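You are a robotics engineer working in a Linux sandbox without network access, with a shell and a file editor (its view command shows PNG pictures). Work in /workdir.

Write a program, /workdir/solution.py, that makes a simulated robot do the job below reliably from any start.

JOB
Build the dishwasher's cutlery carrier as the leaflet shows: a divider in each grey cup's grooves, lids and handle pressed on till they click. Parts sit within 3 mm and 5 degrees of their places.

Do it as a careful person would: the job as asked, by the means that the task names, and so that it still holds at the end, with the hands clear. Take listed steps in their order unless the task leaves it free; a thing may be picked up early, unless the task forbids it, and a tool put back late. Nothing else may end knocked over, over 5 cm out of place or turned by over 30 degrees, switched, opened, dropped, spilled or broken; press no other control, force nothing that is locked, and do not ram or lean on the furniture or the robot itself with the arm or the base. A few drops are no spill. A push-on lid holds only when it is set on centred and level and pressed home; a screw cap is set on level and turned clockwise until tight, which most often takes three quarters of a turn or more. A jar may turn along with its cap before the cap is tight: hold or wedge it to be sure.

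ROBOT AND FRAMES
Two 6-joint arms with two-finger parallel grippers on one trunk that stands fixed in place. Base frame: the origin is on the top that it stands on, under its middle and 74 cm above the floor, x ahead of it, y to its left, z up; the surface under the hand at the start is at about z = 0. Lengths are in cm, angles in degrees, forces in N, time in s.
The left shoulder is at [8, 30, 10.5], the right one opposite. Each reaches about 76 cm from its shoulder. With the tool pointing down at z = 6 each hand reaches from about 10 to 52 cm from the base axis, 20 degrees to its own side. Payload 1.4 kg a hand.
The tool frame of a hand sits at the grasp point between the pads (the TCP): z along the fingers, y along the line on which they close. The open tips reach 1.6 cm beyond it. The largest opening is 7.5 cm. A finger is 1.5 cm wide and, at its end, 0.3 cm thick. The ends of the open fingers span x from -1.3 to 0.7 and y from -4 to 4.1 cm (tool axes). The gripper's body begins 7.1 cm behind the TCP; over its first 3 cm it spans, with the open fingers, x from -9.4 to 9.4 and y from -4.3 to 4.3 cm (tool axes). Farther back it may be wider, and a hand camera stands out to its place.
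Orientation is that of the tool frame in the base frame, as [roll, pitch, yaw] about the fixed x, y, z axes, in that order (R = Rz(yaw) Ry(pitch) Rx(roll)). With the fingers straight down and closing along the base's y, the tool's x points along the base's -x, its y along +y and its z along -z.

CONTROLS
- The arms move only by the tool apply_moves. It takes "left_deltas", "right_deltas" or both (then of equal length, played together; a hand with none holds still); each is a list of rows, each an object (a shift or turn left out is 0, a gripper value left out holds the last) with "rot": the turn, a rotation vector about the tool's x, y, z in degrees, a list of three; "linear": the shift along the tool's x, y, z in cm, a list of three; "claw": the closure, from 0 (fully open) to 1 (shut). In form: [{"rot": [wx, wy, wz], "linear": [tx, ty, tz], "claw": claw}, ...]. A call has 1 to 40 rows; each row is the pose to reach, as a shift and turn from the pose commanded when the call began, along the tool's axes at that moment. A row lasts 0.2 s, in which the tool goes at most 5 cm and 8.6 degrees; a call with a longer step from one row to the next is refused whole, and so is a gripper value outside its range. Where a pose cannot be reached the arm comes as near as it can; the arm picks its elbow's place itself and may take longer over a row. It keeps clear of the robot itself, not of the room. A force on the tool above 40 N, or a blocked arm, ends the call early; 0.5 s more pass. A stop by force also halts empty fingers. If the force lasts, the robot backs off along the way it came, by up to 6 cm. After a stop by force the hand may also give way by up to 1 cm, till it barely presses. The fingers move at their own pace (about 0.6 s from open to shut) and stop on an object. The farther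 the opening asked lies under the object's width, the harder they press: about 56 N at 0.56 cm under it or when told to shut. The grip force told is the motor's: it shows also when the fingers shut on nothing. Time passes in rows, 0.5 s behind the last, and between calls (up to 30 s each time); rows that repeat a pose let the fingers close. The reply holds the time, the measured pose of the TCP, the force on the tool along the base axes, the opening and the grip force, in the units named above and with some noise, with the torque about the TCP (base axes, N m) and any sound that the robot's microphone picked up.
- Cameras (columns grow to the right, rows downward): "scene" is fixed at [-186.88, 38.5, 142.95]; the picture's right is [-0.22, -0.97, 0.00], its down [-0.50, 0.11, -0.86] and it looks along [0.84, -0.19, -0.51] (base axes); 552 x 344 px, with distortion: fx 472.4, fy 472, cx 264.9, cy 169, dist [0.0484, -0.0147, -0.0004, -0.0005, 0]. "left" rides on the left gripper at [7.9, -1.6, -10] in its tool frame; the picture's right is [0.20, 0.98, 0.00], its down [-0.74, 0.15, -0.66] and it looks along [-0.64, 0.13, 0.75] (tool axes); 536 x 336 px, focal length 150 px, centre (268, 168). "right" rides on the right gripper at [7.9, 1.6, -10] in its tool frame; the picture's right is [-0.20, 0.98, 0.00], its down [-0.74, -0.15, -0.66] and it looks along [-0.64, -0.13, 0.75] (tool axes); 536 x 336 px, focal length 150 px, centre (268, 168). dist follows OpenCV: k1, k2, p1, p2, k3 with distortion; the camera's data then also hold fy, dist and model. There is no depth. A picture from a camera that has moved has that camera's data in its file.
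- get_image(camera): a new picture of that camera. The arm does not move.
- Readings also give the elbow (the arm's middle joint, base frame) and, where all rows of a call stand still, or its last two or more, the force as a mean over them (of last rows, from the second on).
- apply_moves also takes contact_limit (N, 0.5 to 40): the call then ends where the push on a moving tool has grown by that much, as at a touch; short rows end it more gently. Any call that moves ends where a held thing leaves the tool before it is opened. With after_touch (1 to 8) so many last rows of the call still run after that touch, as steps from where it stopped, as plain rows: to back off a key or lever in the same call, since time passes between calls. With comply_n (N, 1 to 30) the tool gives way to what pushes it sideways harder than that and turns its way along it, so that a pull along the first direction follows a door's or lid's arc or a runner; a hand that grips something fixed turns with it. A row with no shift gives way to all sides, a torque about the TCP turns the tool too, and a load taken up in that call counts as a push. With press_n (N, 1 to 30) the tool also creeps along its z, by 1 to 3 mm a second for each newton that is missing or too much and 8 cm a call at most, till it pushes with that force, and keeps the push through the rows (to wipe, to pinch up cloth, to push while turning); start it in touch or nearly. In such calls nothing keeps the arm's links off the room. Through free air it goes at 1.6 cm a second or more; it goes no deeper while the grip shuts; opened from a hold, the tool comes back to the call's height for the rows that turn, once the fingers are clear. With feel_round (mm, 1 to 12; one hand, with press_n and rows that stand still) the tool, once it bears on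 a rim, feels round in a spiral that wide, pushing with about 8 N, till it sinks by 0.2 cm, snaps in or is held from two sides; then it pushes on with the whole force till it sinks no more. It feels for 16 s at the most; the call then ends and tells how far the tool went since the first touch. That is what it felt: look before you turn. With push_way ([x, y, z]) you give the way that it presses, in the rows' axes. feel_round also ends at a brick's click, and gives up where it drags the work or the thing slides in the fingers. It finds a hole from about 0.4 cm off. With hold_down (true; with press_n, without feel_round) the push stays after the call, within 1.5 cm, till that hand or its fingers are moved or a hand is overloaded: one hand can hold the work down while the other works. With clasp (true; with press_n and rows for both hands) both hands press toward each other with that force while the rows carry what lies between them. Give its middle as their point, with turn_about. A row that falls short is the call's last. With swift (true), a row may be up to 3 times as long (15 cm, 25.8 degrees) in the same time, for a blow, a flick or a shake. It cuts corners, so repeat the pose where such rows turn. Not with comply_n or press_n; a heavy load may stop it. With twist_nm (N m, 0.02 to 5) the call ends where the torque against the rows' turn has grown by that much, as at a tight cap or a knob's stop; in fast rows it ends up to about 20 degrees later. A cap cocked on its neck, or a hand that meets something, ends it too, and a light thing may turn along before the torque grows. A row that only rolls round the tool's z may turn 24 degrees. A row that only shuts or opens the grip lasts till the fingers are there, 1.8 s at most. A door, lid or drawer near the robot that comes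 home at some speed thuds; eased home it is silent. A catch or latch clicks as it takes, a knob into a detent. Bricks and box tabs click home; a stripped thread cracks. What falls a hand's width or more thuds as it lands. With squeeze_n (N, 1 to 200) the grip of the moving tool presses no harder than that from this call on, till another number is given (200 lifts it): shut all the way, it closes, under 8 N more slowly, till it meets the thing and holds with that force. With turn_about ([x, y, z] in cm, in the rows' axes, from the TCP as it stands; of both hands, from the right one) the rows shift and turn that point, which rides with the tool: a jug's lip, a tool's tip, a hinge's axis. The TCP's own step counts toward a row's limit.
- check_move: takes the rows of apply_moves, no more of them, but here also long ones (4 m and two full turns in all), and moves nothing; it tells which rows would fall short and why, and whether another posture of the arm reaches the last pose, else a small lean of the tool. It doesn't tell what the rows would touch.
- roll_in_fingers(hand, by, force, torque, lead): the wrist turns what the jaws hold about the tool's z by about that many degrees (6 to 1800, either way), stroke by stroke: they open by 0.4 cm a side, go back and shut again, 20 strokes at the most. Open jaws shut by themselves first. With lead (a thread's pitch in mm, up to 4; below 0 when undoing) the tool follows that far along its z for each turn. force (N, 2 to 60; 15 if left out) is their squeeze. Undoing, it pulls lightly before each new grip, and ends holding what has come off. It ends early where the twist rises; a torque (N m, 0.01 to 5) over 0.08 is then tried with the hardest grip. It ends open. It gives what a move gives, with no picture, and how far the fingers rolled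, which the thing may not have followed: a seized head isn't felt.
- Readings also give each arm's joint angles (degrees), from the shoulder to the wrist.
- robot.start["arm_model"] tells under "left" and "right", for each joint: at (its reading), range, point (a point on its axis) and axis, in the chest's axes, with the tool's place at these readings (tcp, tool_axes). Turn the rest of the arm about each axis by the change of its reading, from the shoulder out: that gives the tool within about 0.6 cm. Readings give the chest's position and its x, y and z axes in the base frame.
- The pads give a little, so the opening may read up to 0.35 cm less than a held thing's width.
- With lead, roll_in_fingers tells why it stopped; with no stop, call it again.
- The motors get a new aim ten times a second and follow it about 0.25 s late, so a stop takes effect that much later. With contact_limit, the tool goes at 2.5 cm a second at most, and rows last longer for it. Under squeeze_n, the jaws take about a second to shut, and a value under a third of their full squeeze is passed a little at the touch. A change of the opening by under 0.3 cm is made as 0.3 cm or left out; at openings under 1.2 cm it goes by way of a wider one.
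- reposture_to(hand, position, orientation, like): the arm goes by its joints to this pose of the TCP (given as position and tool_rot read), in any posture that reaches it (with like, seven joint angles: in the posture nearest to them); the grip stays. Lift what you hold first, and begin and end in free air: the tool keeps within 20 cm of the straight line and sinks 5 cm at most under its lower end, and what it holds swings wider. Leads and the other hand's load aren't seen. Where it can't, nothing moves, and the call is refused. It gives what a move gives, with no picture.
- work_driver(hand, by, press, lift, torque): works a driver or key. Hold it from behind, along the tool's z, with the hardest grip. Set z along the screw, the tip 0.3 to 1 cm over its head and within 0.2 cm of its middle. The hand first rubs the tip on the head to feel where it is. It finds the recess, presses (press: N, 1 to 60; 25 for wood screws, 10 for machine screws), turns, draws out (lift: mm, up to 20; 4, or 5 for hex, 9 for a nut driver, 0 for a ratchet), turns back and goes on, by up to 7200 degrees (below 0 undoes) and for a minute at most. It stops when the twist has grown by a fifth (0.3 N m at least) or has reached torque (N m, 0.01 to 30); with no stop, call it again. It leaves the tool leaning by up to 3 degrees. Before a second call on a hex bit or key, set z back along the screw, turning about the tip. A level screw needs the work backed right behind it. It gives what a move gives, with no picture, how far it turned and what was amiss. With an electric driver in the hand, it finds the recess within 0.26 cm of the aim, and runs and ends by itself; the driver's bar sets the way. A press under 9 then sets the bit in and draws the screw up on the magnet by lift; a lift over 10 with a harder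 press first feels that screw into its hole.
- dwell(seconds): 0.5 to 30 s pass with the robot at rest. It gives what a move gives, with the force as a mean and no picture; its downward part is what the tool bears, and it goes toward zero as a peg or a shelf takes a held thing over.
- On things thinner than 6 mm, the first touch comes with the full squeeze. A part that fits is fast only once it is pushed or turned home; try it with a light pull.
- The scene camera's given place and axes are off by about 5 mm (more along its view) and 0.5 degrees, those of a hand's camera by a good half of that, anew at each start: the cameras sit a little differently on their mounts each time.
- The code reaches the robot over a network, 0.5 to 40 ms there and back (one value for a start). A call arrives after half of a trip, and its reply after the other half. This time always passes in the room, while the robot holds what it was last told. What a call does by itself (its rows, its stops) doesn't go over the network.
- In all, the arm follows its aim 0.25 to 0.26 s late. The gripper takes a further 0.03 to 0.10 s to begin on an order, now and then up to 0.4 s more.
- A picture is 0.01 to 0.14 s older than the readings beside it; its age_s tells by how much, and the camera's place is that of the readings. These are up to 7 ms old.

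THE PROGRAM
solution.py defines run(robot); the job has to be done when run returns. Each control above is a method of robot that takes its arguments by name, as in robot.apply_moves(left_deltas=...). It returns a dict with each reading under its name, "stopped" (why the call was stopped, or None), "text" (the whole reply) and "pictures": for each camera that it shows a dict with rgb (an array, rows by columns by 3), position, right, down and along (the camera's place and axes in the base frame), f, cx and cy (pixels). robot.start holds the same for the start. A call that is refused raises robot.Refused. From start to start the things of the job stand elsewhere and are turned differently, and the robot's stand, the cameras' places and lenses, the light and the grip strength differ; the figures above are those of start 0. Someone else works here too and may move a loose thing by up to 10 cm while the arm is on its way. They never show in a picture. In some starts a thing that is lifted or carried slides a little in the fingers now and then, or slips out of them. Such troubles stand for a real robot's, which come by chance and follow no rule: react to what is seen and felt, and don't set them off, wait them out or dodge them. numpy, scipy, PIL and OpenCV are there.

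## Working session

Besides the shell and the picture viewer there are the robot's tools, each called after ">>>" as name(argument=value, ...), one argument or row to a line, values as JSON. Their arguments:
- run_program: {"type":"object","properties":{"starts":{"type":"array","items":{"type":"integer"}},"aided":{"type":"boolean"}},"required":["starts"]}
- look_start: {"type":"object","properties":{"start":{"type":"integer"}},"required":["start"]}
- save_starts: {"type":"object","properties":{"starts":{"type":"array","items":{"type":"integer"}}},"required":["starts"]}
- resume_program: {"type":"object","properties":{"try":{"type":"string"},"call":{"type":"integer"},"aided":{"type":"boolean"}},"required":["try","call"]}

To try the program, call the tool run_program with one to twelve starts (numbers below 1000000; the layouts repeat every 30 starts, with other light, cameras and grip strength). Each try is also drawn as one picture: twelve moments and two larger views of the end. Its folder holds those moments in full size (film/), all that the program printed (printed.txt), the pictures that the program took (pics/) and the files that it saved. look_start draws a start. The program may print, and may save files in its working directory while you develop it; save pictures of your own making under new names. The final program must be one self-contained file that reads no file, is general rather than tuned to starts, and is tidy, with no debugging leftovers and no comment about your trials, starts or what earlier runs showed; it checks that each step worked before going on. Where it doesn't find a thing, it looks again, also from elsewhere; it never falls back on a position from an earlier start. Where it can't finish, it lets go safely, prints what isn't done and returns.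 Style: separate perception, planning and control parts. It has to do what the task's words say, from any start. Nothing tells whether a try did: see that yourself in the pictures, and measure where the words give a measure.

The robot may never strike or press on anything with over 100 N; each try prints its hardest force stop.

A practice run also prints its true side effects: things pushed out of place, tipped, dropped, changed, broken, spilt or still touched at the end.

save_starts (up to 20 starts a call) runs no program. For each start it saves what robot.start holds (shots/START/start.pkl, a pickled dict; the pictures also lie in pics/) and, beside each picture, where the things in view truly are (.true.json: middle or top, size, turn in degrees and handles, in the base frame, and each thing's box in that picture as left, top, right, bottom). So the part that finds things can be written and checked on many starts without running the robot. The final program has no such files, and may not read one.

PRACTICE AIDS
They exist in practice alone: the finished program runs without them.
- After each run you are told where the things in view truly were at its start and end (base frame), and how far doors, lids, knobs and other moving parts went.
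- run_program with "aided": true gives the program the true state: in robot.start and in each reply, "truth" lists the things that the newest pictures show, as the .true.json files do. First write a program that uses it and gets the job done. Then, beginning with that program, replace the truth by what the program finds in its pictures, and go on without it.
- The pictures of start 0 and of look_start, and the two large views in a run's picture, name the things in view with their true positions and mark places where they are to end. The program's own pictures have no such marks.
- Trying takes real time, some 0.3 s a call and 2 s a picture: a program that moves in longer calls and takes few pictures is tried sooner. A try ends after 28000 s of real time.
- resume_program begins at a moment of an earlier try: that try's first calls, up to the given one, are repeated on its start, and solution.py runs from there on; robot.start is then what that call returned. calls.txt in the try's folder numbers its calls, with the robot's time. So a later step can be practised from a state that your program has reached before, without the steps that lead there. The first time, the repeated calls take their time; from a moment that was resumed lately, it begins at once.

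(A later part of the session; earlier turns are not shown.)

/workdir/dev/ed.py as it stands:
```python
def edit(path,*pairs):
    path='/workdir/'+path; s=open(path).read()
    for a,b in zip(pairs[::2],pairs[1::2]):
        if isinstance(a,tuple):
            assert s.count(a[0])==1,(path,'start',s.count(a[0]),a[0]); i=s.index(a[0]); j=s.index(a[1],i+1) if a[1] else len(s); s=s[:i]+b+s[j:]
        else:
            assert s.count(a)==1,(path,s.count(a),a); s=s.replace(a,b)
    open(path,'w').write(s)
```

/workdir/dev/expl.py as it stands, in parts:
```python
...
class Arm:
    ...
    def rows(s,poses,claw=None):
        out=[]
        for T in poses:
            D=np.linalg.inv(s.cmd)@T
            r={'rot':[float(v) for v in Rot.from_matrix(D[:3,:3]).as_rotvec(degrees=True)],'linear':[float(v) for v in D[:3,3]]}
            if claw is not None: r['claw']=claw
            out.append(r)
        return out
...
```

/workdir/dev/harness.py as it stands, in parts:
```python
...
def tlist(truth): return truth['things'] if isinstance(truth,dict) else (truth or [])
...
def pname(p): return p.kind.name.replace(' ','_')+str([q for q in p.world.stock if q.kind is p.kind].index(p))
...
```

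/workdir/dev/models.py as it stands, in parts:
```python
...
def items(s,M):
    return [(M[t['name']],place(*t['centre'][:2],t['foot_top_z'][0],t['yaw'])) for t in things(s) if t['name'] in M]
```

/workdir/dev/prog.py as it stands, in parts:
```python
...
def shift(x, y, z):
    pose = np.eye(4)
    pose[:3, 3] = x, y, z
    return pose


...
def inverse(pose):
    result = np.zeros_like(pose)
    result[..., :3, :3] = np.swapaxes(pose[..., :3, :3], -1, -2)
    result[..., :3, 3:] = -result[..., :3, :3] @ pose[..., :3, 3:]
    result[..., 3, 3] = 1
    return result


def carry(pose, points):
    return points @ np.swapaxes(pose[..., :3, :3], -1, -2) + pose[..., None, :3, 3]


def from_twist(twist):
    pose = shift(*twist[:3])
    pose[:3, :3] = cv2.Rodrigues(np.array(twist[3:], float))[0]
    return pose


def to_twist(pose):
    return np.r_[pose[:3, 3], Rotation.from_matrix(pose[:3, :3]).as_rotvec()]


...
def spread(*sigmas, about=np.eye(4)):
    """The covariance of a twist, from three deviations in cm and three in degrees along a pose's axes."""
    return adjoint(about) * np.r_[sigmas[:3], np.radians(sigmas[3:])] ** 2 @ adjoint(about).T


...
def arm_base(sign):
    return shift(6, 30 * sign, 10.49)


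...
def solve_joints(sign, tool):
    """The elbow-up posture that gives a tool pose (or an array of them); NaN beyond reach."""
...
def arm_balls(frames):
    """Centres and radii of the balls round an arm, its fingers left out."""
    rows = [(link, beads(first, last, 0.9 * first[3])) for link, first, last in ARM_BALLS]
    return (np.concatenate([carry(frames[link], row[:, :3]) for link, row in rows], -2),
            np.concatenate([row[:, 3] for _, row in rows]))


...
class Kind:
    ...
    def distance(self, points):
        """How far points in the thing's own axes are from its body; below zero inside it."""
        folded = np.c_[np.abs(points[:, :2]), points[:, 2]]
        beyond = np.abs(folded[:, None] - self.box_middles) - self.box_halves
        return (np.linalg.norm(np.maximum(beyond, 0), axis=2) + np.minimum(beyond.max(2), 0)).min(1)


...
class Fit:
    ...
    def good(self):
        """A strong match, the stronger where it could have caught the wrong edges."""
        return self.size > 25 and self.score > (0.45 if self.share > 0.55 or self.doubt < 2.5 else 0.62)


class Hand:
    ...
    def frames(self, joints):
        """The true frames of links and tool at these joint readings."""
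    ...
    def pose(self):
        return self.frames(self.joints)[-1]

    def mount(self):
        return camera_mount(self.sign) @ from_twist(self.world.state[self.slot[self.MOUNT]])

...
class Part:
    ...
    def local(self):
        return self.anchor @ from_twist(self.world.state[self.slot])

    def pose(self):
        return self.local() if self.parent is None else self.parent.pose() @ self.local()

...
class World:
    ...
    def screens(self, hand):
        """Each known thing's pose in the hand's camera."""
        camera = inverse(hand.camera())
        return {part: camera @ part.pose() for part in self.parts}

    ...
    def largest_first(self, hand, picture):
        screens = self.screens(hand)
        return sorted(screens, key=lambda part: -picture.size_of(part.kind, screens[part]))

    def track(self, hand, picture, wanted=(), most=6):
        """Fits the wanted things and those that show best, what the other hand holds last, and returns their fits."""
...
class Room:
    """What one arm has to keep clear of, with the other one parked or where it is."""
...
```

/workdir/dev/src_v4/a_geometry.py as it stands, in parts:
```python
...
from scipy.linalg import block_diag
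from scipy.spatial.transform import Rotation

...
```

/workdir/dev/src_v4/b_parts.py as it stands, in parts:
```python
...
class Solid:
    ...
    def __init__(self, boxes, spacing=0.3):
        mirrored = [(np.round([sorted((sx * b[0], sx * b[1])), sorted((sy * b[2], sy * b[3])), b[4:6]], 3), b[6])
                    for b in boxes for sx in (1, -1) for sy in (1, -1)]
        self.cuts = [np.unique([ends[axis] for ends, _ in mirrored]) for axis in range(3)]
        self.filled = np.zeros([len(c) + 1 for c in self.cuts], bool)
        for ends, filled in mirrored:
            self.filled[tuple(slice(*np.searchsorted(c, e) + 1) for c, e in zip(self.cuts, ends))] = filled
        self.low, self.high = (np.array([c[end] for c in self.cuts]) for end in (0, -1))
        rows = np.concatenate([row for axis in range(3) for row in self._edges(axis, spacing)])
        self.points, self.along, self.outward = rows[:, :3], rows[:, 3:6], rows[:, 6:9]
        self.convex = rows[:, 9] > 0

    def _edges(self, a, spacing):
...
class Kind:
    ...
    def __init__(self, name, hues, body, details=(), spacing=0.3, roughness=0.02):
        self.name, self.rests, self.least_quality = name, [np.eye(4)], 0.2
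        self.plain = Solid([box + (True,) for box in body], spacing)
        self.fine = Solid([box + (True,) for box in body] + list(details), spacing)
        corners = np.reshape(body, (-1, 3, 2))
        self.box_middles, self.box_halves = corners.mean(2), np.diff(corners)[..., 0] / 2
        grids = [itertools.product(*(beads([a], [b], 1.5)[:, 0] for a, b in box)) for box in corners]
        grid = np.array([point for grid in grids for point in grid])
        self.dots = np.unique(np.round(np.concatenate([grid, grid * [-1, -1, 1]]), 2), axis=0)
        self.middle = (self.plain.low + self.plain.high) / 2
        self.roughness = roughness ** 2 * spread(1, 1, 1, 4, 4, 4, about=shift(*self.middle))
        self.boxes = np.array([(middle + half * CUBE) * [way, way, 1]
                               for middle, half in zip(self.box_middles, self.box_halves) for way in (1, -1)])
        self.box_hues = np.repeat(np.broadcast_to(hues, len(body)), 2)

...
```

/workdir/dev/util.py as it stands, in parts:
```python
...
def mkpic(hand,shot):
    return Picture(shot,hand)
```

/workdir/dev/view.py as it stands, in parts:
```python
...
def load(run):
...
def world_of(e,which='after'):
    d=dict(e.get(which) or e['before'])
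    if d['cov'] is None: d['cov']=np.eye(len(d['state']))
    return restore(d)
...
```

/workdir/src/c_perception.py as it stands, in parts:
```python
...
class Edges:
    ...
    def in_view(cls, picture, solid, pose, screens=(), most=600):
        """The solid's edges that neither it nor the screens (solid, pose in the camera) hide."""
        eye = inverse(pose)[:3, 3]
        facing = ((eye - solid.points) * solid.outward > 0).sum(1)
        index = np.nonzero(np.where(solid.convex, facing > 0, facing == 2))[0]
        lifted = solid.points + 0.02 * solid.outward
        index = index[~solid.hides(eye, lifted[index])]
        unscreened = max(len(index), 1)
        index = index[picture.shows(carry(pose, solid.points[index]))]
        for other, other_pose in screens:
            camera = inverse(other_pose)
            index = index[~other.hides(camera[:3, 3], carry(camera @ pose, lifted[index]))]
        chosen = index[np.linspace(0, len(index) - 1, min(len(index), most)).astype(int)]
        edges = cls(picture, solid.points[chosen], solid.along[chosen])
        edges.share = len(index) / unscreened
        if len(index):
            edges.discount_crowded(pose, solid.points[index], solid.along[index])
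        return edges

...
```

```bash
cd /workdir && sed -n 316,336p runs/014_start48/trace.txt | cut -c1-220; cd dev; cat > t_x.py <<'EOF'
from view import *
L=pickle.load(open('/workdir/runs/014_start48/log.pkl','rb'))
for e in L:
    if e['kind']=='move' and e['n'] in (304,305):
        print(e['rep']['text'][:1500] if e['n']==305 else e['rep']['right_joint angles'])
        if e['n']==305: print(np.array([r['linear']+r['rot'] for r in e['kw']['right_deltas']]))
EOF
python3 t_x.py
```

```text
   #278 t=468.3 r rows=19 {} [ 19.73 -13.42  14.77] F [-0.4 -0.5 -0.6] w 1.12 
  pic95 #279 t=468.3 r jump 0.06 0.26  mesh_lid0:0.64/155/0.74 e=[ 0.92  0.21 -0.05] -0.1 tilt 8.6/9 green_cup0:0.72/382/0.61 e=[0.86 0.16 0.  ] 0.5 tilt 0.1/0 others 0.61 0.00 0.00 0.83
   #280 t=469.9 r rows=4 {} [ 19.71 -13.86  13.53] F [ 1.7 -0.1  1.2] w 1.12 
  pic96 #281 t=469.9 r jump 0.06 0.20  mesh_lid0:0.65/154/0.74 e=[ 0.87  0.3  -0.07] 0.7 tilt 8.4/9 green_cup0:0.68/373/0.49 e=[0.85 0.17 0.  ] 0.5 tilt 0.1/0 others 0.57 0.00 0.00 0.78
   #282 t=470.9 r rows=2 {} [ 19.73 -13.88  13.51] F [-0.1 -0.2 -0.3] w 1.12 
   #283 t=475.3 r rows=19 {} [ 19.7  -13.68  12.2 ] F [-0.1  0.5  2. ] w 1.12 
  pic97 #284 t=475.3 r jump 0.12 0.26  mesh_lid0:0.76/130/0.74 e=[ 0.84  0.2  -0.11] 0.7 tilt 3.3/2 green_cup0:0.64/333/0.38 e=[0.85 0.26 0.  ] 0.5 tilt 0.1/1 others 0.57 0.00 0.00 0.72
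[475.3 #284] level 0.00 0.35 [ 0.01 -0.    0.19 -0.16 -3.32  0.26]
   #285 t=477.7 r rows=9 {} [ 19.74 -13.86  12.04] F [1.1 0.  7.9] w 1.12 
   #286 t=479.9 r rows=8 {} [ 19.84 -14.08  11.68] F [ 0.   2.5 14.6] w 1.12 
   #287 t=481.0 r rows=7 {} [ 19.79 -14.    11.65] F [ 0.2  0.4 15.9] w 1.12 right hand out of reach, approached as far as the arm can: row 3 (row 3: the arm would meet the robot's body; short by 0.6 cm and 1.0 degrees)
   #288 t=482.3 r rows=4 {} [ 19.78 -14.01  11.68] F [ 0.5  0.8 11.7] w 1.12 
[482.3 #288] attempt failed
   #289 t=484.0 r rows=6 {} [ 19.02 -13.8   12.7 ] F [ 2.  -0.2  6.7] w 1.12 
  pic98 #290 t=484.0 r jump 0.03 0.12  mesh_lid0:0.71/157/0.74 e=[ 0.88 -0.02 -0.26] 0.5 tilt 11.9/11 green_cup0:0.33/382/0.49 BAD e=[ 1.56  0.46 -0.1 ] 1.5 tilt 0.1/1 others 0.40 0.88 0.00 0.53
   #291 t=486.3 r rows=6 {} [ 18.85 -14.23  12.62] F [0.  1.8 4.7] w 1.12 
[486.3 #291] SETBACK Setback('the frame is not where it was')
   #292 t=490.3 r rows=17 {} [ 22.98 -39.18  26.13] F [-0.3  0.9  0.1] w 1.12 
   #293 t=496.2 l rows=27 {} [23.18 12.24 28.63] F [-0.1  0.1  1.1] w 3.23 
  pic99 #294 t=496.2 l jump 0.08 0.31  others 0.69 0.73 0.71 0.75 0.67
   #295 t=497.2 r rows=2 {} [ 22.98 -39.18  26.15] F [-0.3  1.2 -0.9] w 1.12 
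[-13.7, -20.6, 0.0, 90.3, 87.3, 108.4, 4.3]
t: 526.0
left_position: [24.17, 38.46, 26.11]
left_tool_rot: [179.8, 30.2, -155.0]
left_wrist_force: [0.5, -0.2, -1.2]
left_wrist_torque: [0.02, -0.01, 0.01]
left_grip_width: 3.23
left_finger_force: 0.0
left_joint angles: [-24.7, -24.3, 0.0, 92.9, 81.2, 90.4, 0.3]
left_elbow: [-2.1, 26.3, 34.6]
right_position: [22.33, -26.26, 20.46]
right_tool_rot: [-167.7, 13.5, -140.6]
right_wrist_force: [-0.1, 0.3, 0.8]
right_wrist_torque: [-0.02, -0.02, -0.02]
right_grip_width: 1.12
right_finger_force: 33.5
right_joint angles: [25.3, -25.2, 0.0, 105.6, 83.6, 98.7, -13.9]
right_elbow: [-2.3, -33.9, 34.4]
right joints allow a turn about the tool's z of: [150.0, -110.0]
chest position: [0.03, -0.0, 10.52]
chest axes: [[1.0, 0.0, 0.0], [0.0, 1.0, 0.0], [0.0, 0.0, 1.0]]
stops so far: 1, the hardest at 43 N
stopped in row 13 (right hand): the force on the tool passed its limit at 43 N (the readings are from after the stop); the commanded pose is now the measured one
[[  0.16   1.     0.23  -1.28   0.3   -2.31]
 [  0.61   3.     0.61  -3.79   0.87  -6.95]
 [  1.43   5.45   0.94  -6.84   1.57 -12.8 ]
 [  2.52   7.8    1.12  -9.81   2.22 -18.7 ]
 [  3.88  10.02   1.15 -12.69   2.83 -24.64]
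 [  4.77  11.14   1.47 -15.49   3.37 -30.64]
 [  5.67  12.13   1.79 -18.31   3.82 -36.63]
 [  6.63  13.1    2.09 -21.17   4.18 -42.61]
 [  7.63  14.02   2.35 -24.07   4.44 -48.57]
 [  8.7   14.91   2.59 -27.02   4.61 -54.51]
 [  9.81  15.75   2.79 -30.02   4.68 -60.43]
 [ 10.98  16.54   2.97 -33.07   4.67 -66.33]
 [ 12.2   17.27   3.13 -36.19   4.56 -72.19]
 [ 13.48  17.95   3.25 -39.37   4.36 -78.01]
 [ 14.79  18.57   3.35 -42.62   4.07 -83.8 ]
 [ 15.72  18.95   3.4  -44.88   3.82 -87.7 ]
 [ 16.1   19.1    3.42 -45.82   3.7  -89.3 ]]
```

```bash
cd /workdir/dev; cat > t_x.py <<'EOF'
from view import *
L=pickle.load(open('/workdir/runs/014_start48/log.pkl','rb'))
P=load('014_start48'); w=world_of(P[103],'before'); h=w.hands['right']
M={e['n']:e for e in L if e['kind']=='move'}
def tool(rep):
    T=shift(*rep['right_position']); T[:3,:3]=Rotation.from_euler('xyz',rep['right_tool_rot'],degrees=True).as_matrix(); return T
T0=tool(M[304]['rep']); room=Room(w,h); lid=w.load(h)
for k,r in enumerate(M[305]['kw']['right_deltas']):
    T=T0@from_twist(np.r_[r['linear'],np.radians(r['rot'])]); q=solve_joints(-1,T); F=h.frames(q); c,rad=arm_balls(F)
    dots=carry(F[-1]@lid.local(),lid.kind.dots)
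    g={kind.name:min((kind.distance(carry(to,c))-rad).min(),kind.distance(carry(to,dots)).min()) for kind,to in room.things}
    n=min(g,key=g.get)
    print(k+1,T[:3,3],q.round(0),'cam',(F[-1]@h.mount())[:3,3].round(0),n,'%.1f'%g[n],'base %.1f'%(np.linalg.norm(c[13:]-arm_base(-1)[:3,3],axis=1)-rad[13:]).min())
print([(pname(p),p.pose()[:3,3].round(1)) for p in w.parts if p.kind in (HANDLE,DIVIDER_STAND,FRAME)])
print(M[287]['rep']['right_joint angles'],M[287]['rep']['right_tool_rot'],(tool(M[287]['rep'])@h.mount())[:3,3])
EOF
python3 t_x.py; ls ../runs/014_start48/film; grep -h "robot's body" ../runs/01*/trace.txt | cut -c1-200 | head
```

```text
1 [ 23.33 -38.4   25.65] [-11. -20.  91.  87. 108.   4.] cam [ 14. -32.  31.] handle 4.2 base 20.0
2 [ 23.87 -36.67  24.62] [ -7. -20.  94.  87. 107.   5.] cam [ 14. -31.  30.] handle 2.6 base 19.4
3 [ 24.26 -34.43  23.35] [ -1. -20.  96.  86. 106.   5.] cam [ 14. -30.  29.] handle 1.2 base 18.7
4 [ 24.33 -32.14  22.13] [  6. -20.  99.  85. 105.   5.] cam [ 14. -29.  28.] handle 0.6 base 18.0
5 [ 24.08 -29.83  20.97] [ 12. -20. 101.  85. 104.   5.] cam [ 14. -28.  27.] handle 0.0 base 17.2
6 [ 23.85 -28.72  20.03] [ 14. -20. 103.  84. 101.   2.] cam [ 14. -28.  27.] handle -0.5 base 16.7
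7 [ 23.58 -27.72  19.12] [ 16. -20. 105.  83.  99.  -2.] cam [ 14. -28.  26.] handle -0.4 base 16.1
8 [ 23.23 -26.72  18.22] [ 19. -20. 107.  82.  97.  -6.] cam [ 14. -28.  26.] handle 0.1 base 15.6
9 [ 22.82 -25.73  17.33] [ 21. -20. 109.  81.  94.  -9.] cam [ 14. -28.  25.] handle 1.0 base 15.1
10 [ 22.33 -24.75  16.46] [ 23. -21. 111.  80.  92. -13.] cam [ 14. -29.  24.] handle 2.2 base 14.5
11 [ 21.76 -23.78  15.6 ] [ 26. -21. 113.  79.  90. -17.] cam [ 14. -29.  24.] green cup 2.0 base 14.0
12 [ 21.13 -22.83  14.76] [ 28. -21. 115.  78.  88. -20.] cam [ 15. -29.  23.] green cup 1.2 base 13.5
13 [ 20.41 -21.9   13.93] [ 31. -21. 117.  77.  85. -24.] cam [ 15. -28.  22.] green cup 0.5 base 13.0
14 [ 19.63 -20.99  13.12] [ 33. -21. 119.  76.  83. -27.] cam [ 15. -28.  21.] green cup -0.0 base 12.5
15 [ 18.77 -20.12  12.33] [ 36. -21. 121.  75.  81. -31.] cam [ 15. -28.  20.] green cup -0.1 base 12.0
16 [ 18.14 -19.54  11.81] [ 38. -21. 122.  74.  79. -33.] cam [ 16. -28.  20.] green cup -0.1 base 11.7
17 [ 17.87 -19.31  11.59] [ 39. -21. 123.  74.  78. -34.] cam [ 16. -28.  19.] green cup -0.1 base 11.6
[('frame0', array([23.8, -6.4, -0. ])), ('divider_stand0', array([ 33.9, -23. ,  -0. ])), ('handle0', array([ 27.7, -32.5,   1.1]))]
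[38.5, -29.6, 0.0, 130.4, 54.1, 69.2, -29.0] [174.9, 31.8, -109.2] [ 15.18 -24.93  15.83]
00_0s.png
01_26s.png
02_55s.png
03_109s.png
04_138s.png
05_172s.png
06_216s.png
07_269s.png
08_338s.png
09_423s.png
10_523s.png
11_630s.png
   #287 t=481.0 r rows=7 {} [ 19.79 -14.    11.65] F [ 0.2  0.4 15.9] w 1.12 right hand out of reach, approached as far as the arm can: row 3 (row 3: the arm would meet the robot's body; short by 0.6 
```

```bash
cd /workdir && grep -n -B14 -A8 "slipped out" runs/014_start37/trace.txt | cut -c1-200; grep -n -B9 "missed the grey" runs/014_start37/trace.txt | head -12 | cut -c1-200; cd dev; cat > t_x.py <<'EOF'
from view import *
P=load('014_start37'); last=None
for i,e in enumerate(P):
    if e['t']<365: continue
    T=[t for t in tlist(e['truth']) if t['name']=='divider' and t['centre'][2]<4]
    if T and T!=last: print(i,e['t'],e['h'],T[0]); last=T
    if i>85: break
EOF
python3 t_x.py | cut -c1-330
```

```text
202-   #182 t=353.4 l rows=7 {} [18.25  0.96 13.79] F [-1.4  1.5 -1.2] w 2.64 
203-  pic65 #183 t=353.4 l jump 0.08 0.15  grey_cup0:0.63/236/0.75 e=[ 0.11 -0.16 -0.01] -2.6 tilt 0.1/0 frame0:0.60/189/0.29 BAD e=[-0.39 -0.14 -0.  ] -2.8 tilt 0.0/0 others 0.35 0.52 0.56 0.60
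204-   #184 t=358.7 l rows=19 {} [24.24 38.46 25.95] F [ 1.4  0.6 -1. ] w 2.64 
205-[358.7 #184] divider right cost 3.05 [0.  0.  8.2] [-1  1]
206-   #185 t=360.6 r rows=7 {} [ 20.01 -42.84  13.76] F [ 0.3 -0.6  0.3] w 2.24 
207-  pic66 #186 t=360.6 r jump 0.15 0.24  divider0:0.70/85/0.75 e=[ 0.54  0.26 -0.05] 0.1 tilt 0.4/0 others 0.68 0.66 0.64 0.27 0.70
208-   #187 t=362.4 r rows=5 {} [ 20.47 -42.79  12.2 ] F [-0.2  0.7  0.4] w 2.24 
209-  pic67 #188 t=362.4 r jump 0.13 0.28  divider0:0.71/87/0.75 e=[ 0.66  0.25 -0.05] 0.9 tilt 0.3/0 others 0.74 0.68 0.48 0.61 0.77
210-   #189 t=364.3 r rows=6 {} [ 21.7  -42.83   9.31] F [-0.7  0.5  0. ] w 2.24 
211-   #190 t=365.6 r rows=1 {'squeeze_n': 40} [ 21.67 -42.8    9.21] F [-0.5 -0.7  0.1] w 0.22 
212-[365.6 #190] width 0.22
213-   #191 t=367.4 r rows=6 {} [ 21.71 -42.81  12.2 ] F [ 0.8  0.7 -1.2] w 0.22 
214-  pic68 #192 t=367.4 r jump 0.09 0.19  divider0:0.70/75/0.60 e=[0.7  0.29 0.11] 1.2 tilt 0.6/1 others 0.73 0.65 0.68 0.51 0.77
215-   #193 t=369.2 r rows=16 {} [ 27.91 -34.54  15.07] F [-1.   0.2 -1. ] w 0.00 stopped in row 5 (right hand): the held thing left the tool; the commanded pose is now the measured one
216:[369.2 #193] SETBACK Setback('the divider slipped out of the fingers')
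217-   #194 t=371.7 r rows=10 {} [ 19.71 -50.77  28.31] F [ 0.2 -0.2 -1.4] w 0.00 
218-  pic69 #195 t=371.7 r jump 0.24 0.67  others 0.73 0.67 0.75 0.70 0.77 0.60
219-   #196 t=374.7 r rows=11 {} [ 30.74 -29.03  28.39] F [ 1.  -1.4  1.7] w 0.00 
220-  pic70 #197 t=374.7 r jump 0.13 0.28  others 0.64 0.76 0.70 0.69 0.53 0.71
221-   #198 t=383.6 r rows=38 {} [ 22.81 -48.38  28.63] F [0.4 1.1 0.4] w 0.00 
222-  pic71 #199 t=383.6 r jump 0.18 0.75  others 0.69 0.67 0.70 0.58 0.73 0.90
223-   #200 t=386.7 r rows=12 {} [ 30.08 -28.91  28.09] F [ 0.1 -0.1 -1.1] w 0.00 
224-  pic72 #201 t=386.7 r jump 0.07 0.14  others 0.78 0.68 0.64 0.71 0.77 0.71
171-   #156 t=288.9 l rows=5 {} [14.68 -9.96 12.67] F [-0.2  1.1 -0.5] w 2.64 
172-  pic58 #157 t=288.9 l jump 0.03 0.16  grey_cup0:0.59/300/0.75 e=[-1.27  0.28 -0.01] 7.0 tilt 0.1/0 others 0.28 0.44 0.50 0.67 0.62
173-   #158 t=290.9 l rows=6 {} [ 14.58 -10.31  12.38] F [ 0.5  3.7 13. ] w 2.64 
174-   #159 t=292.4 l rows=5 {} [ 14.6  -10.34  12.33] F [-1.8  3.8 18.9] w 2.64 
175-   #160 t=294.2 l rows=6 {} [ 14.69 -10.32  12.32] F [-2.   7.6 15.8] w 2.64 
176-   #161 t=295.7 l rows=1 {'squeeze_n': 40} [ 14.93 -10.3   12.28] F [-0.3  5.  14.9] w 0.00 
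177-[295.7 #161] width 0.00
178-   #162 t=296.8 l rows=2 {} [ 14.56 -10.49  12.35] F [-0.9  3.7 17.6] w 2.60 
179-   #163 t=299.2 l rows=9 {} [14.3  -9.32 14.96] F [-1.6  1.2 -0.5] w 2.60 
180:[299.2 #163] SETBACK Setback('missed the grey cup')
--
406-   #357 t=806.8 l rows=31 {} [17.14 -3.98 17.66] F [-0.9  3.  -1.6] w 2.64 
69 371.7 right {'name': 'divider', 'centre': [22.5, -39.2, 2.6], 'size': [5.1, 0.3, 8.9], 'yaw': -85.0, 'tilt': 90, 'foot_top_z': [0.0, 5.1]}
```

```bash
cd /workdir && sed -n 160,172p runs/014_start37/trace.txt | cut -c1-200; sed -n 181,203p runs/014_start37/trace.txt | grep -v rows= | cut -c1-200; cd dev;  python3 view.py 014_start37 "[57,58,69,71]" 2 2 "(60,0,460,230)" o
```

```text
  pic55 #148 t=267.5 r jump 0.03 0.04  divider1:0.64/64/0.50 e=[0.45 0.13 0.36] 0.7 tilt 0.4/0 grey_cup0:0.75/297/0.70 e=[ 0.45  0.28 -0.01] 0.5 tilt 0.1/0 others 0.00 0.69 0.76 0.74
[267.5 #148] level 7.75 7.84 [-0.07  0.1   7.82 -0.16  0.31  0.19]
   #149 t=271.7 r rows=12 {'contact_limit': 12} [ 20.81 -11.36   9.1 ] F [ 0.4 -0.4  8.2] w 0.22 
[271.7 #149] lowered 0.28
   #150 t=273.2 r rows=2 {} [ 20.77 -11.43   9.13] F [-1.1 -0.9  0.8] w 2.24 
   #151 t=275.2 r rows=7 {} [ 20.86 -12.78  13.43] F [-0.8  0.2  0. ] w 2.24 
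  pic56 #152 t=275.2 r jump 0.04 0.18  divider1:0.75/30/0.33 e=[ 0.55  0.27 -0.08] 0.6 tilt 0.1/0 others 0.68 0.76 0.00 0.81 0.73
   #153 t=282.2 r rows=19 {} [ 24.24 -38.57  25.93] F [0.2 0.6 0.8] w 2.24 
[282.2 #153] haul grey cup left 1.84 [22.65 -0.67]
   #154 t=286.7 l rows=20 {} [16.33 -9.09 14.16] F [ 0.2  0.5 -0.5] w 2.64 
  pic57 #155 t=286.7 l jump 0.14 0.27  grey_cup0:0.58/232/0.75 e=[-0.99  0.42 -0.01] 3.0 tilt 0.1/0 others 0.59 0.49 0.58 0.55 0.66
   #156 t=288.9 l rows=5 {} [14.68 -9.96 12.67] F [-0.2  1.1 -0.5] w 2.64 
  pic58 #157 t=288.9 l jump 0.03 0.16  grey_cup0:0.59/300/0.75 e=[-1.27  0.28 -0.01] 7.0 tilt 0.1/0 others 0.28 0.44 0.50 0.67 0.62
  pic59 #166 t=308.4 r jump 0.05 0.30  others 0.72 0.69 0.73 0.82 0.81 0.00
  pic60 #168 t=310.9 r jump 0.05 0.06  others 0.90 0.73 0.00 0.00 0.00 0.00
  pic61 #170 t=318.3 r jump 0.07 0.22  others 0.88 0.71 0.71 0.77 0.67 0.68
  pic62 #172 t=322.8 r jump 0.07 0.19  others 0.55 0.64 0.65 0.82 0.00 0.00
  find frame0 True 4 pics ['0.56', '0.01'] [ 21.29 -20.22] 92 err [0.59 0.28] 6s
[334.4 #173] haul grey cup left 1.84 [22.64 -0.68]
  pic63 #175 t=339.0 l jump 0.11 0.21  grey_cup0:0.57/232/0.75 e=[ 0.5   0.37 -0.01] 0.3 tilt 0.1/0 others 0.61 0.41 0.51 0.44 0.64
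  pic64 #177 t=340.8 l jump 0.03 0.08  grey_cup0:0.57/267/0.75 e=[-0.13  0.26 -0.01] 2.7 tilt 0.1/0 others 0.60 0.43 0.51 0.53 0.66
[344.9 #179] width 0.22
  pic65 #183 t=353.4 l jump 0.08 0.15  grey_cup0:0.63/236/0.75 e=[ 0.11 -0.16 -0.01] -2.6 tilt 0.1/0 frame0:0.60/189/0.29 BAD e=[-0.39 -0.14 -0.  ] -2.8 tilt 0.0/0 others 0.35 0.52 0.56 0.60
```

View /workdir/dev/m.png

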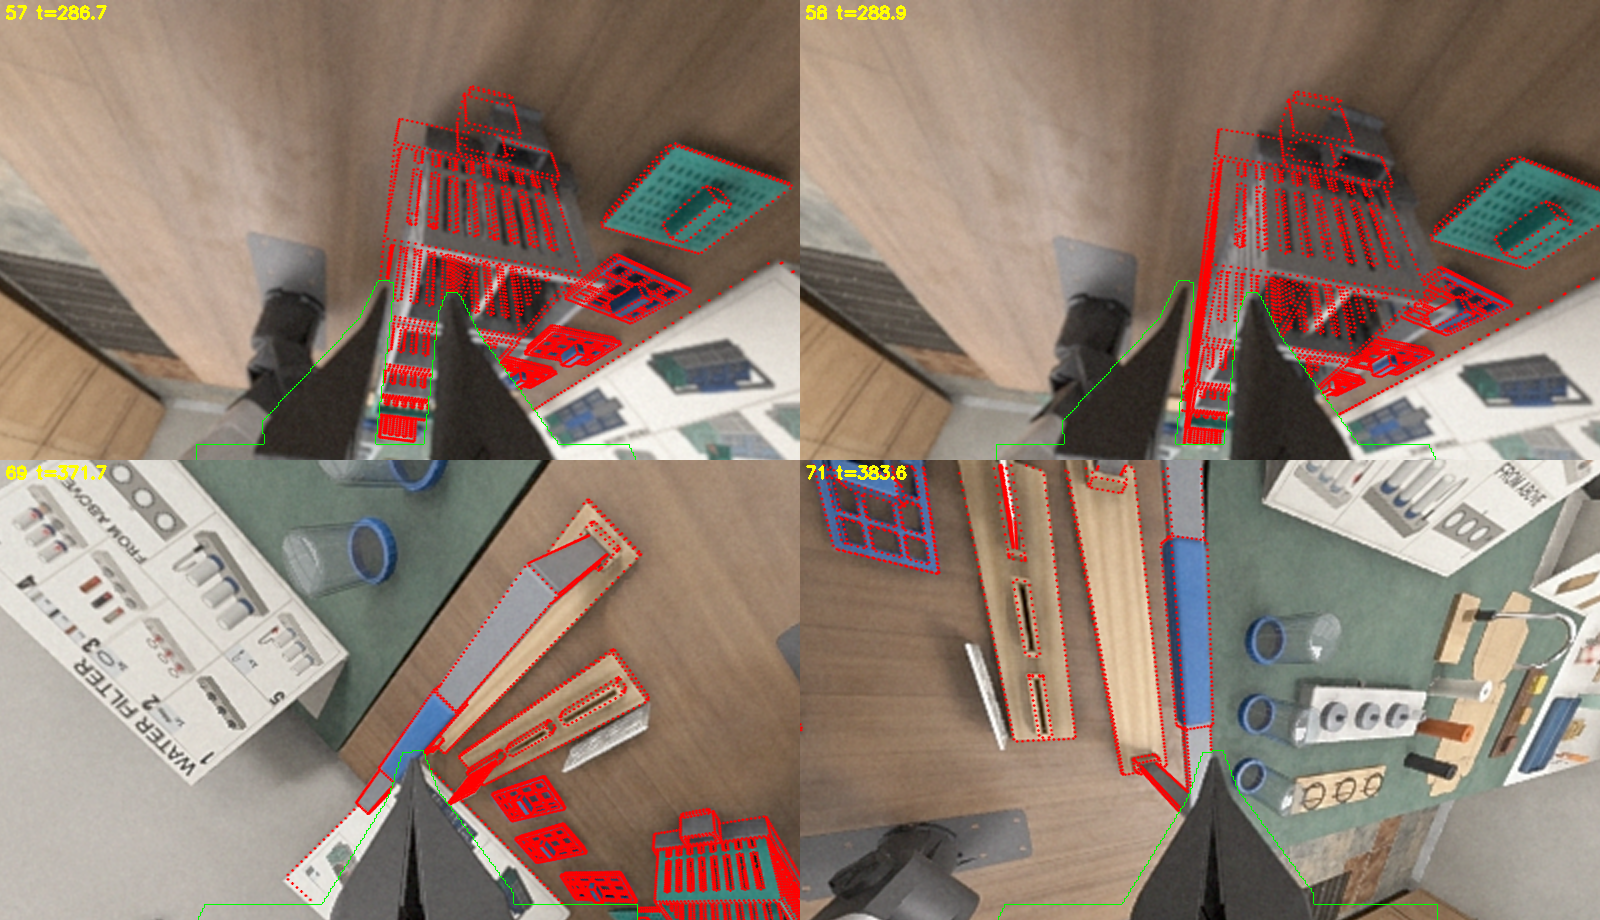

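```bash
cd /workdir/dev; cat > t_alias.py <<'EOF'
from view import *
import glob
rng=np.random.default_rng(1); cases=[]
for run in ('014_start37','014_start33','014_start48','014_start34','014_start54'):
    P=load(run)
    for i in range(17,len(P),3):
        e=P[i]
        if 'after' not in e or (run.endswith('37') and i>56): continue
        cases.append((run,i,e))
P=load('014_start37'); cases+=[('37x',63,P[63])]
def scores(e):
    w=world_of(e); h=w.hands[e['h']]; pic=mkpic(h,e['pic']); sc=w.screens(h); res=[]
    for p in w.largest_first(h,pic)[:3]:
        if p.kind not in CUPS: continue
        scr=[(o.kind.plain,T) for o,T in sc.items() if o is not p]
        f=[Fit(pic,p.kind,sc[p]@shift(*d,0),spread(.1,.1,.05,.5,.5,1),scr,rng) for d in ((0,0),(0,.975),(0,-.975),(1.04,0),(-1.04,0))]
        if f[0].size>60 and f[0].share>.3: res.append((f[0].score,max(g.score for g in f[1:]),f[0].size))
    return res
R=[]
for run,i,e in cases:
    r=scores(e); R+=r
print(r)
R=np.array(R); m=R[:,0]-R[:,1]
print(len(R),'true',np.percentile(R[:,0],[2,10,50,90]),'alias',np.percentile(R[:,1],[10,50,90,98]),'margin',np.percentile(m,[0,2,10,50]),'size',np.percentile(R[:,2],[10,50]))
EOF
time python3 t_alias.py; cat > t_x.py <<'EOF'
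from view import *
P=load('014_start37'); e=P[57]; w=world_of(e,'before'); h=w.hands[e['h']]; pic=mkpic(h,e['pic'])
F0=prog.Fit
class F(F0):
    def __init__(s,pic,kind,pose,*a):
        F0.__init__(s,pic,kind,pose,*a)
        if s.size: print('  ',kind.name,'%.2f %.0f sh %.2f doubt %.1f'%(s.score,s.size,s.share,s.doubt),to_twist(inverse(pose)@s.pose)*[1,1,1,57,57,57],s.good())
prog.Fit=F
w.track(h,pic,[w.stock[k] for k in e['wanted']])
EOF
python3 t_x.py
```

```text
[(np.float64(0.5809483705513938), np.float64(0.45644182028482705), np.float64(231.62913475277537)), (np.float64(0.4474904418135932), np.float64(0.44644070276297265), np.float64(111.76327330674906))]
188 true [0.56 0.63 0.7  0.78] alias [0.49 0.58 0.67 0.72] margin [-0.15  0.01  0.06  0.12] size [208.99 335.9 ]
   frame 0.59 190 sh 0.29 doubt 2.2 [-0.21 -0.05  0.07 -0.14  0.24 -0.07] True
   frame 0.59 190 sh 0.29 doubt 5.1 [-0.22 -0.05 -0.06 -0.1  -0.04 -0.12] False
   grey cup 0.58 233 sh 0.75 doubt 0.4 [-0.01  0.01 -0.05 -0.01 -0.04 -0.1 ] True
   grey cup 0.58 233 sh 0.75 doubt 4.4 [ 0.02  0.05 -0.02  0.05 -0.01 -0.37] True
   grey cup 0.47 119 sh 0.51 doubt 0.2 [ 0.    0.03  0.01  0.02 -0.02 -0.13] True
   grey cup 0.49 120 sh 0.51 doubt 2.5 [ 0.18  0.04 -0.02  0.05 -0.01 -1.9 ] True
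   divider 0.58 49 sh 0.33 doubt 0.5 [-0.01  0.01  0.17 -0.07 -0.07 -0.02] True
   divider 0.60 55 sh 0.33 doubt 4.3 [-0.2  -0.06  0.05 -0.03 -0.03 -0.  ] False
   grey cup 0.43 59 sh 0.26 doubt 0.2 [-0.   -0.02 -0.01  0.02 -0.01  0.06] False
   grey cup 0.55 59 sh 0.26 doubt 1.6 [-0.19  0.64  0.01 -0.03  0.01  2.93] True
   mesh lid 0.66 124 sh 1.00 doubt 0.4 [ 0.08  0.02  0.03 -0.01 -0.03  0.21] True
   mesh lid 0.67 124 sh 1.00 doubt 2.3 [ 0.11  0.01  0.02 -0.04  0.02  0.43] True
   grey cup 0.35 83 sh 0.25 doubt 0.6 [-0.11  0.15 -0.02 -0.05 -0.03  0.98] False
   grey cup 0.47 84 sh 0.25 doubt 1.9 [ 0.16  0.19 -0.01 -0.02 -0.02 -1.66] True
   grey cup 0.40 125 sh 0.25 doubt 2.2 [ 0.17 -0.1   0.08  0.24  0.12 -0.48] False
   grey cup 0.45 92 sh 0.27 doubt 1.9 [ 0.23 -0.13 -0.38  0.2   0.09 -0.25] True
   grey cup 0.40 90 sh 0.28 doubt 2.2 [-0.01  0.01  0.1  -0.13  0.01 -0.01] False
   grey cup 0.50 90 sh 0.32 doubt 1.7 [ 0.5  -0.24 -0.    0.    0.02 -2.79] True
   grey cup 0.49 81 sh 0.30 doubt 1.7 [ 0.31 -0.31 -0.    0.01  0.01 -1.45] True
   grey cup 0.51 83 sh 0.28 doubt 1.6 [ 0.26 -0.43  0.    0.03 -0.   -3.2 ] True
real	0m50.798s
user	0m46.676s
sys	0m3.182s
```

```bash
cd /workdir/dev && cat > e1.py <<'EOF'
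from ed import edit
edit('src/b_parts.py',
 '''        self.convex = rows[:, 9] > 0
''','''        self.convex, self.salience = rows[:, 9] > 0, np.ones(len(rows))
''',
 '''        corners = np.reshape(body, (-1, 3, 2))
''','''        self.fine.salience[cKDTree(self.plain.points).query(self.fine.points)[0] > 0.6 * spacing] = SAL
        corners = np.reshape(body, (-1, 3, 2))
''','CUBE = ','SAL = float(__import__("os").environ.get("SAL",0.3))\nCUBE = ')
edit('src/a_geometry.py','from scipy.spatial.transform','from scipy.spatial import cKDTree\nfrom scipy.spatial.transform')
edit('src/c_perception.py',
 '''        chosen = index[np.linspace(0, len(index) - 1, min(len(index), most)).astype(int)]
''','''        tally = np.cumsum(solid.salience[index])
        chosen = index[np.diff(np.floor(tally * min(most / max(tally.max(initial=0), 1), 1)), prepend=0) > 0]
''')
EOF
python3 e1.py && python3 build.py && (SAL=0.3 python3 t_alias.py > a0.txt & SAL=0.15 python3 t_alias.py > a1.txt; wait; cat a0.txt a1.txt | sed 's/np.float64//g')
```

```text
[((0.619244472571711), (0.44701635059924005), (276.71550510040584))]
188 true [0.58 0.66 0.74 0.81] alias [0.48 0.56 0.66 0.7 ] margin [-0.07  0.04  0.1   0.17] size [142.49 305.34]
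[((0.6236704593328775), (0.4561061329702292), (221.15970665168948))]
187 true [0.6  0.68 0.76 0.82] alias [0.48 0.56 0.67 0.71] margin [-0.08  0.03  0.1   0.18] size [116.28 252.75]
```

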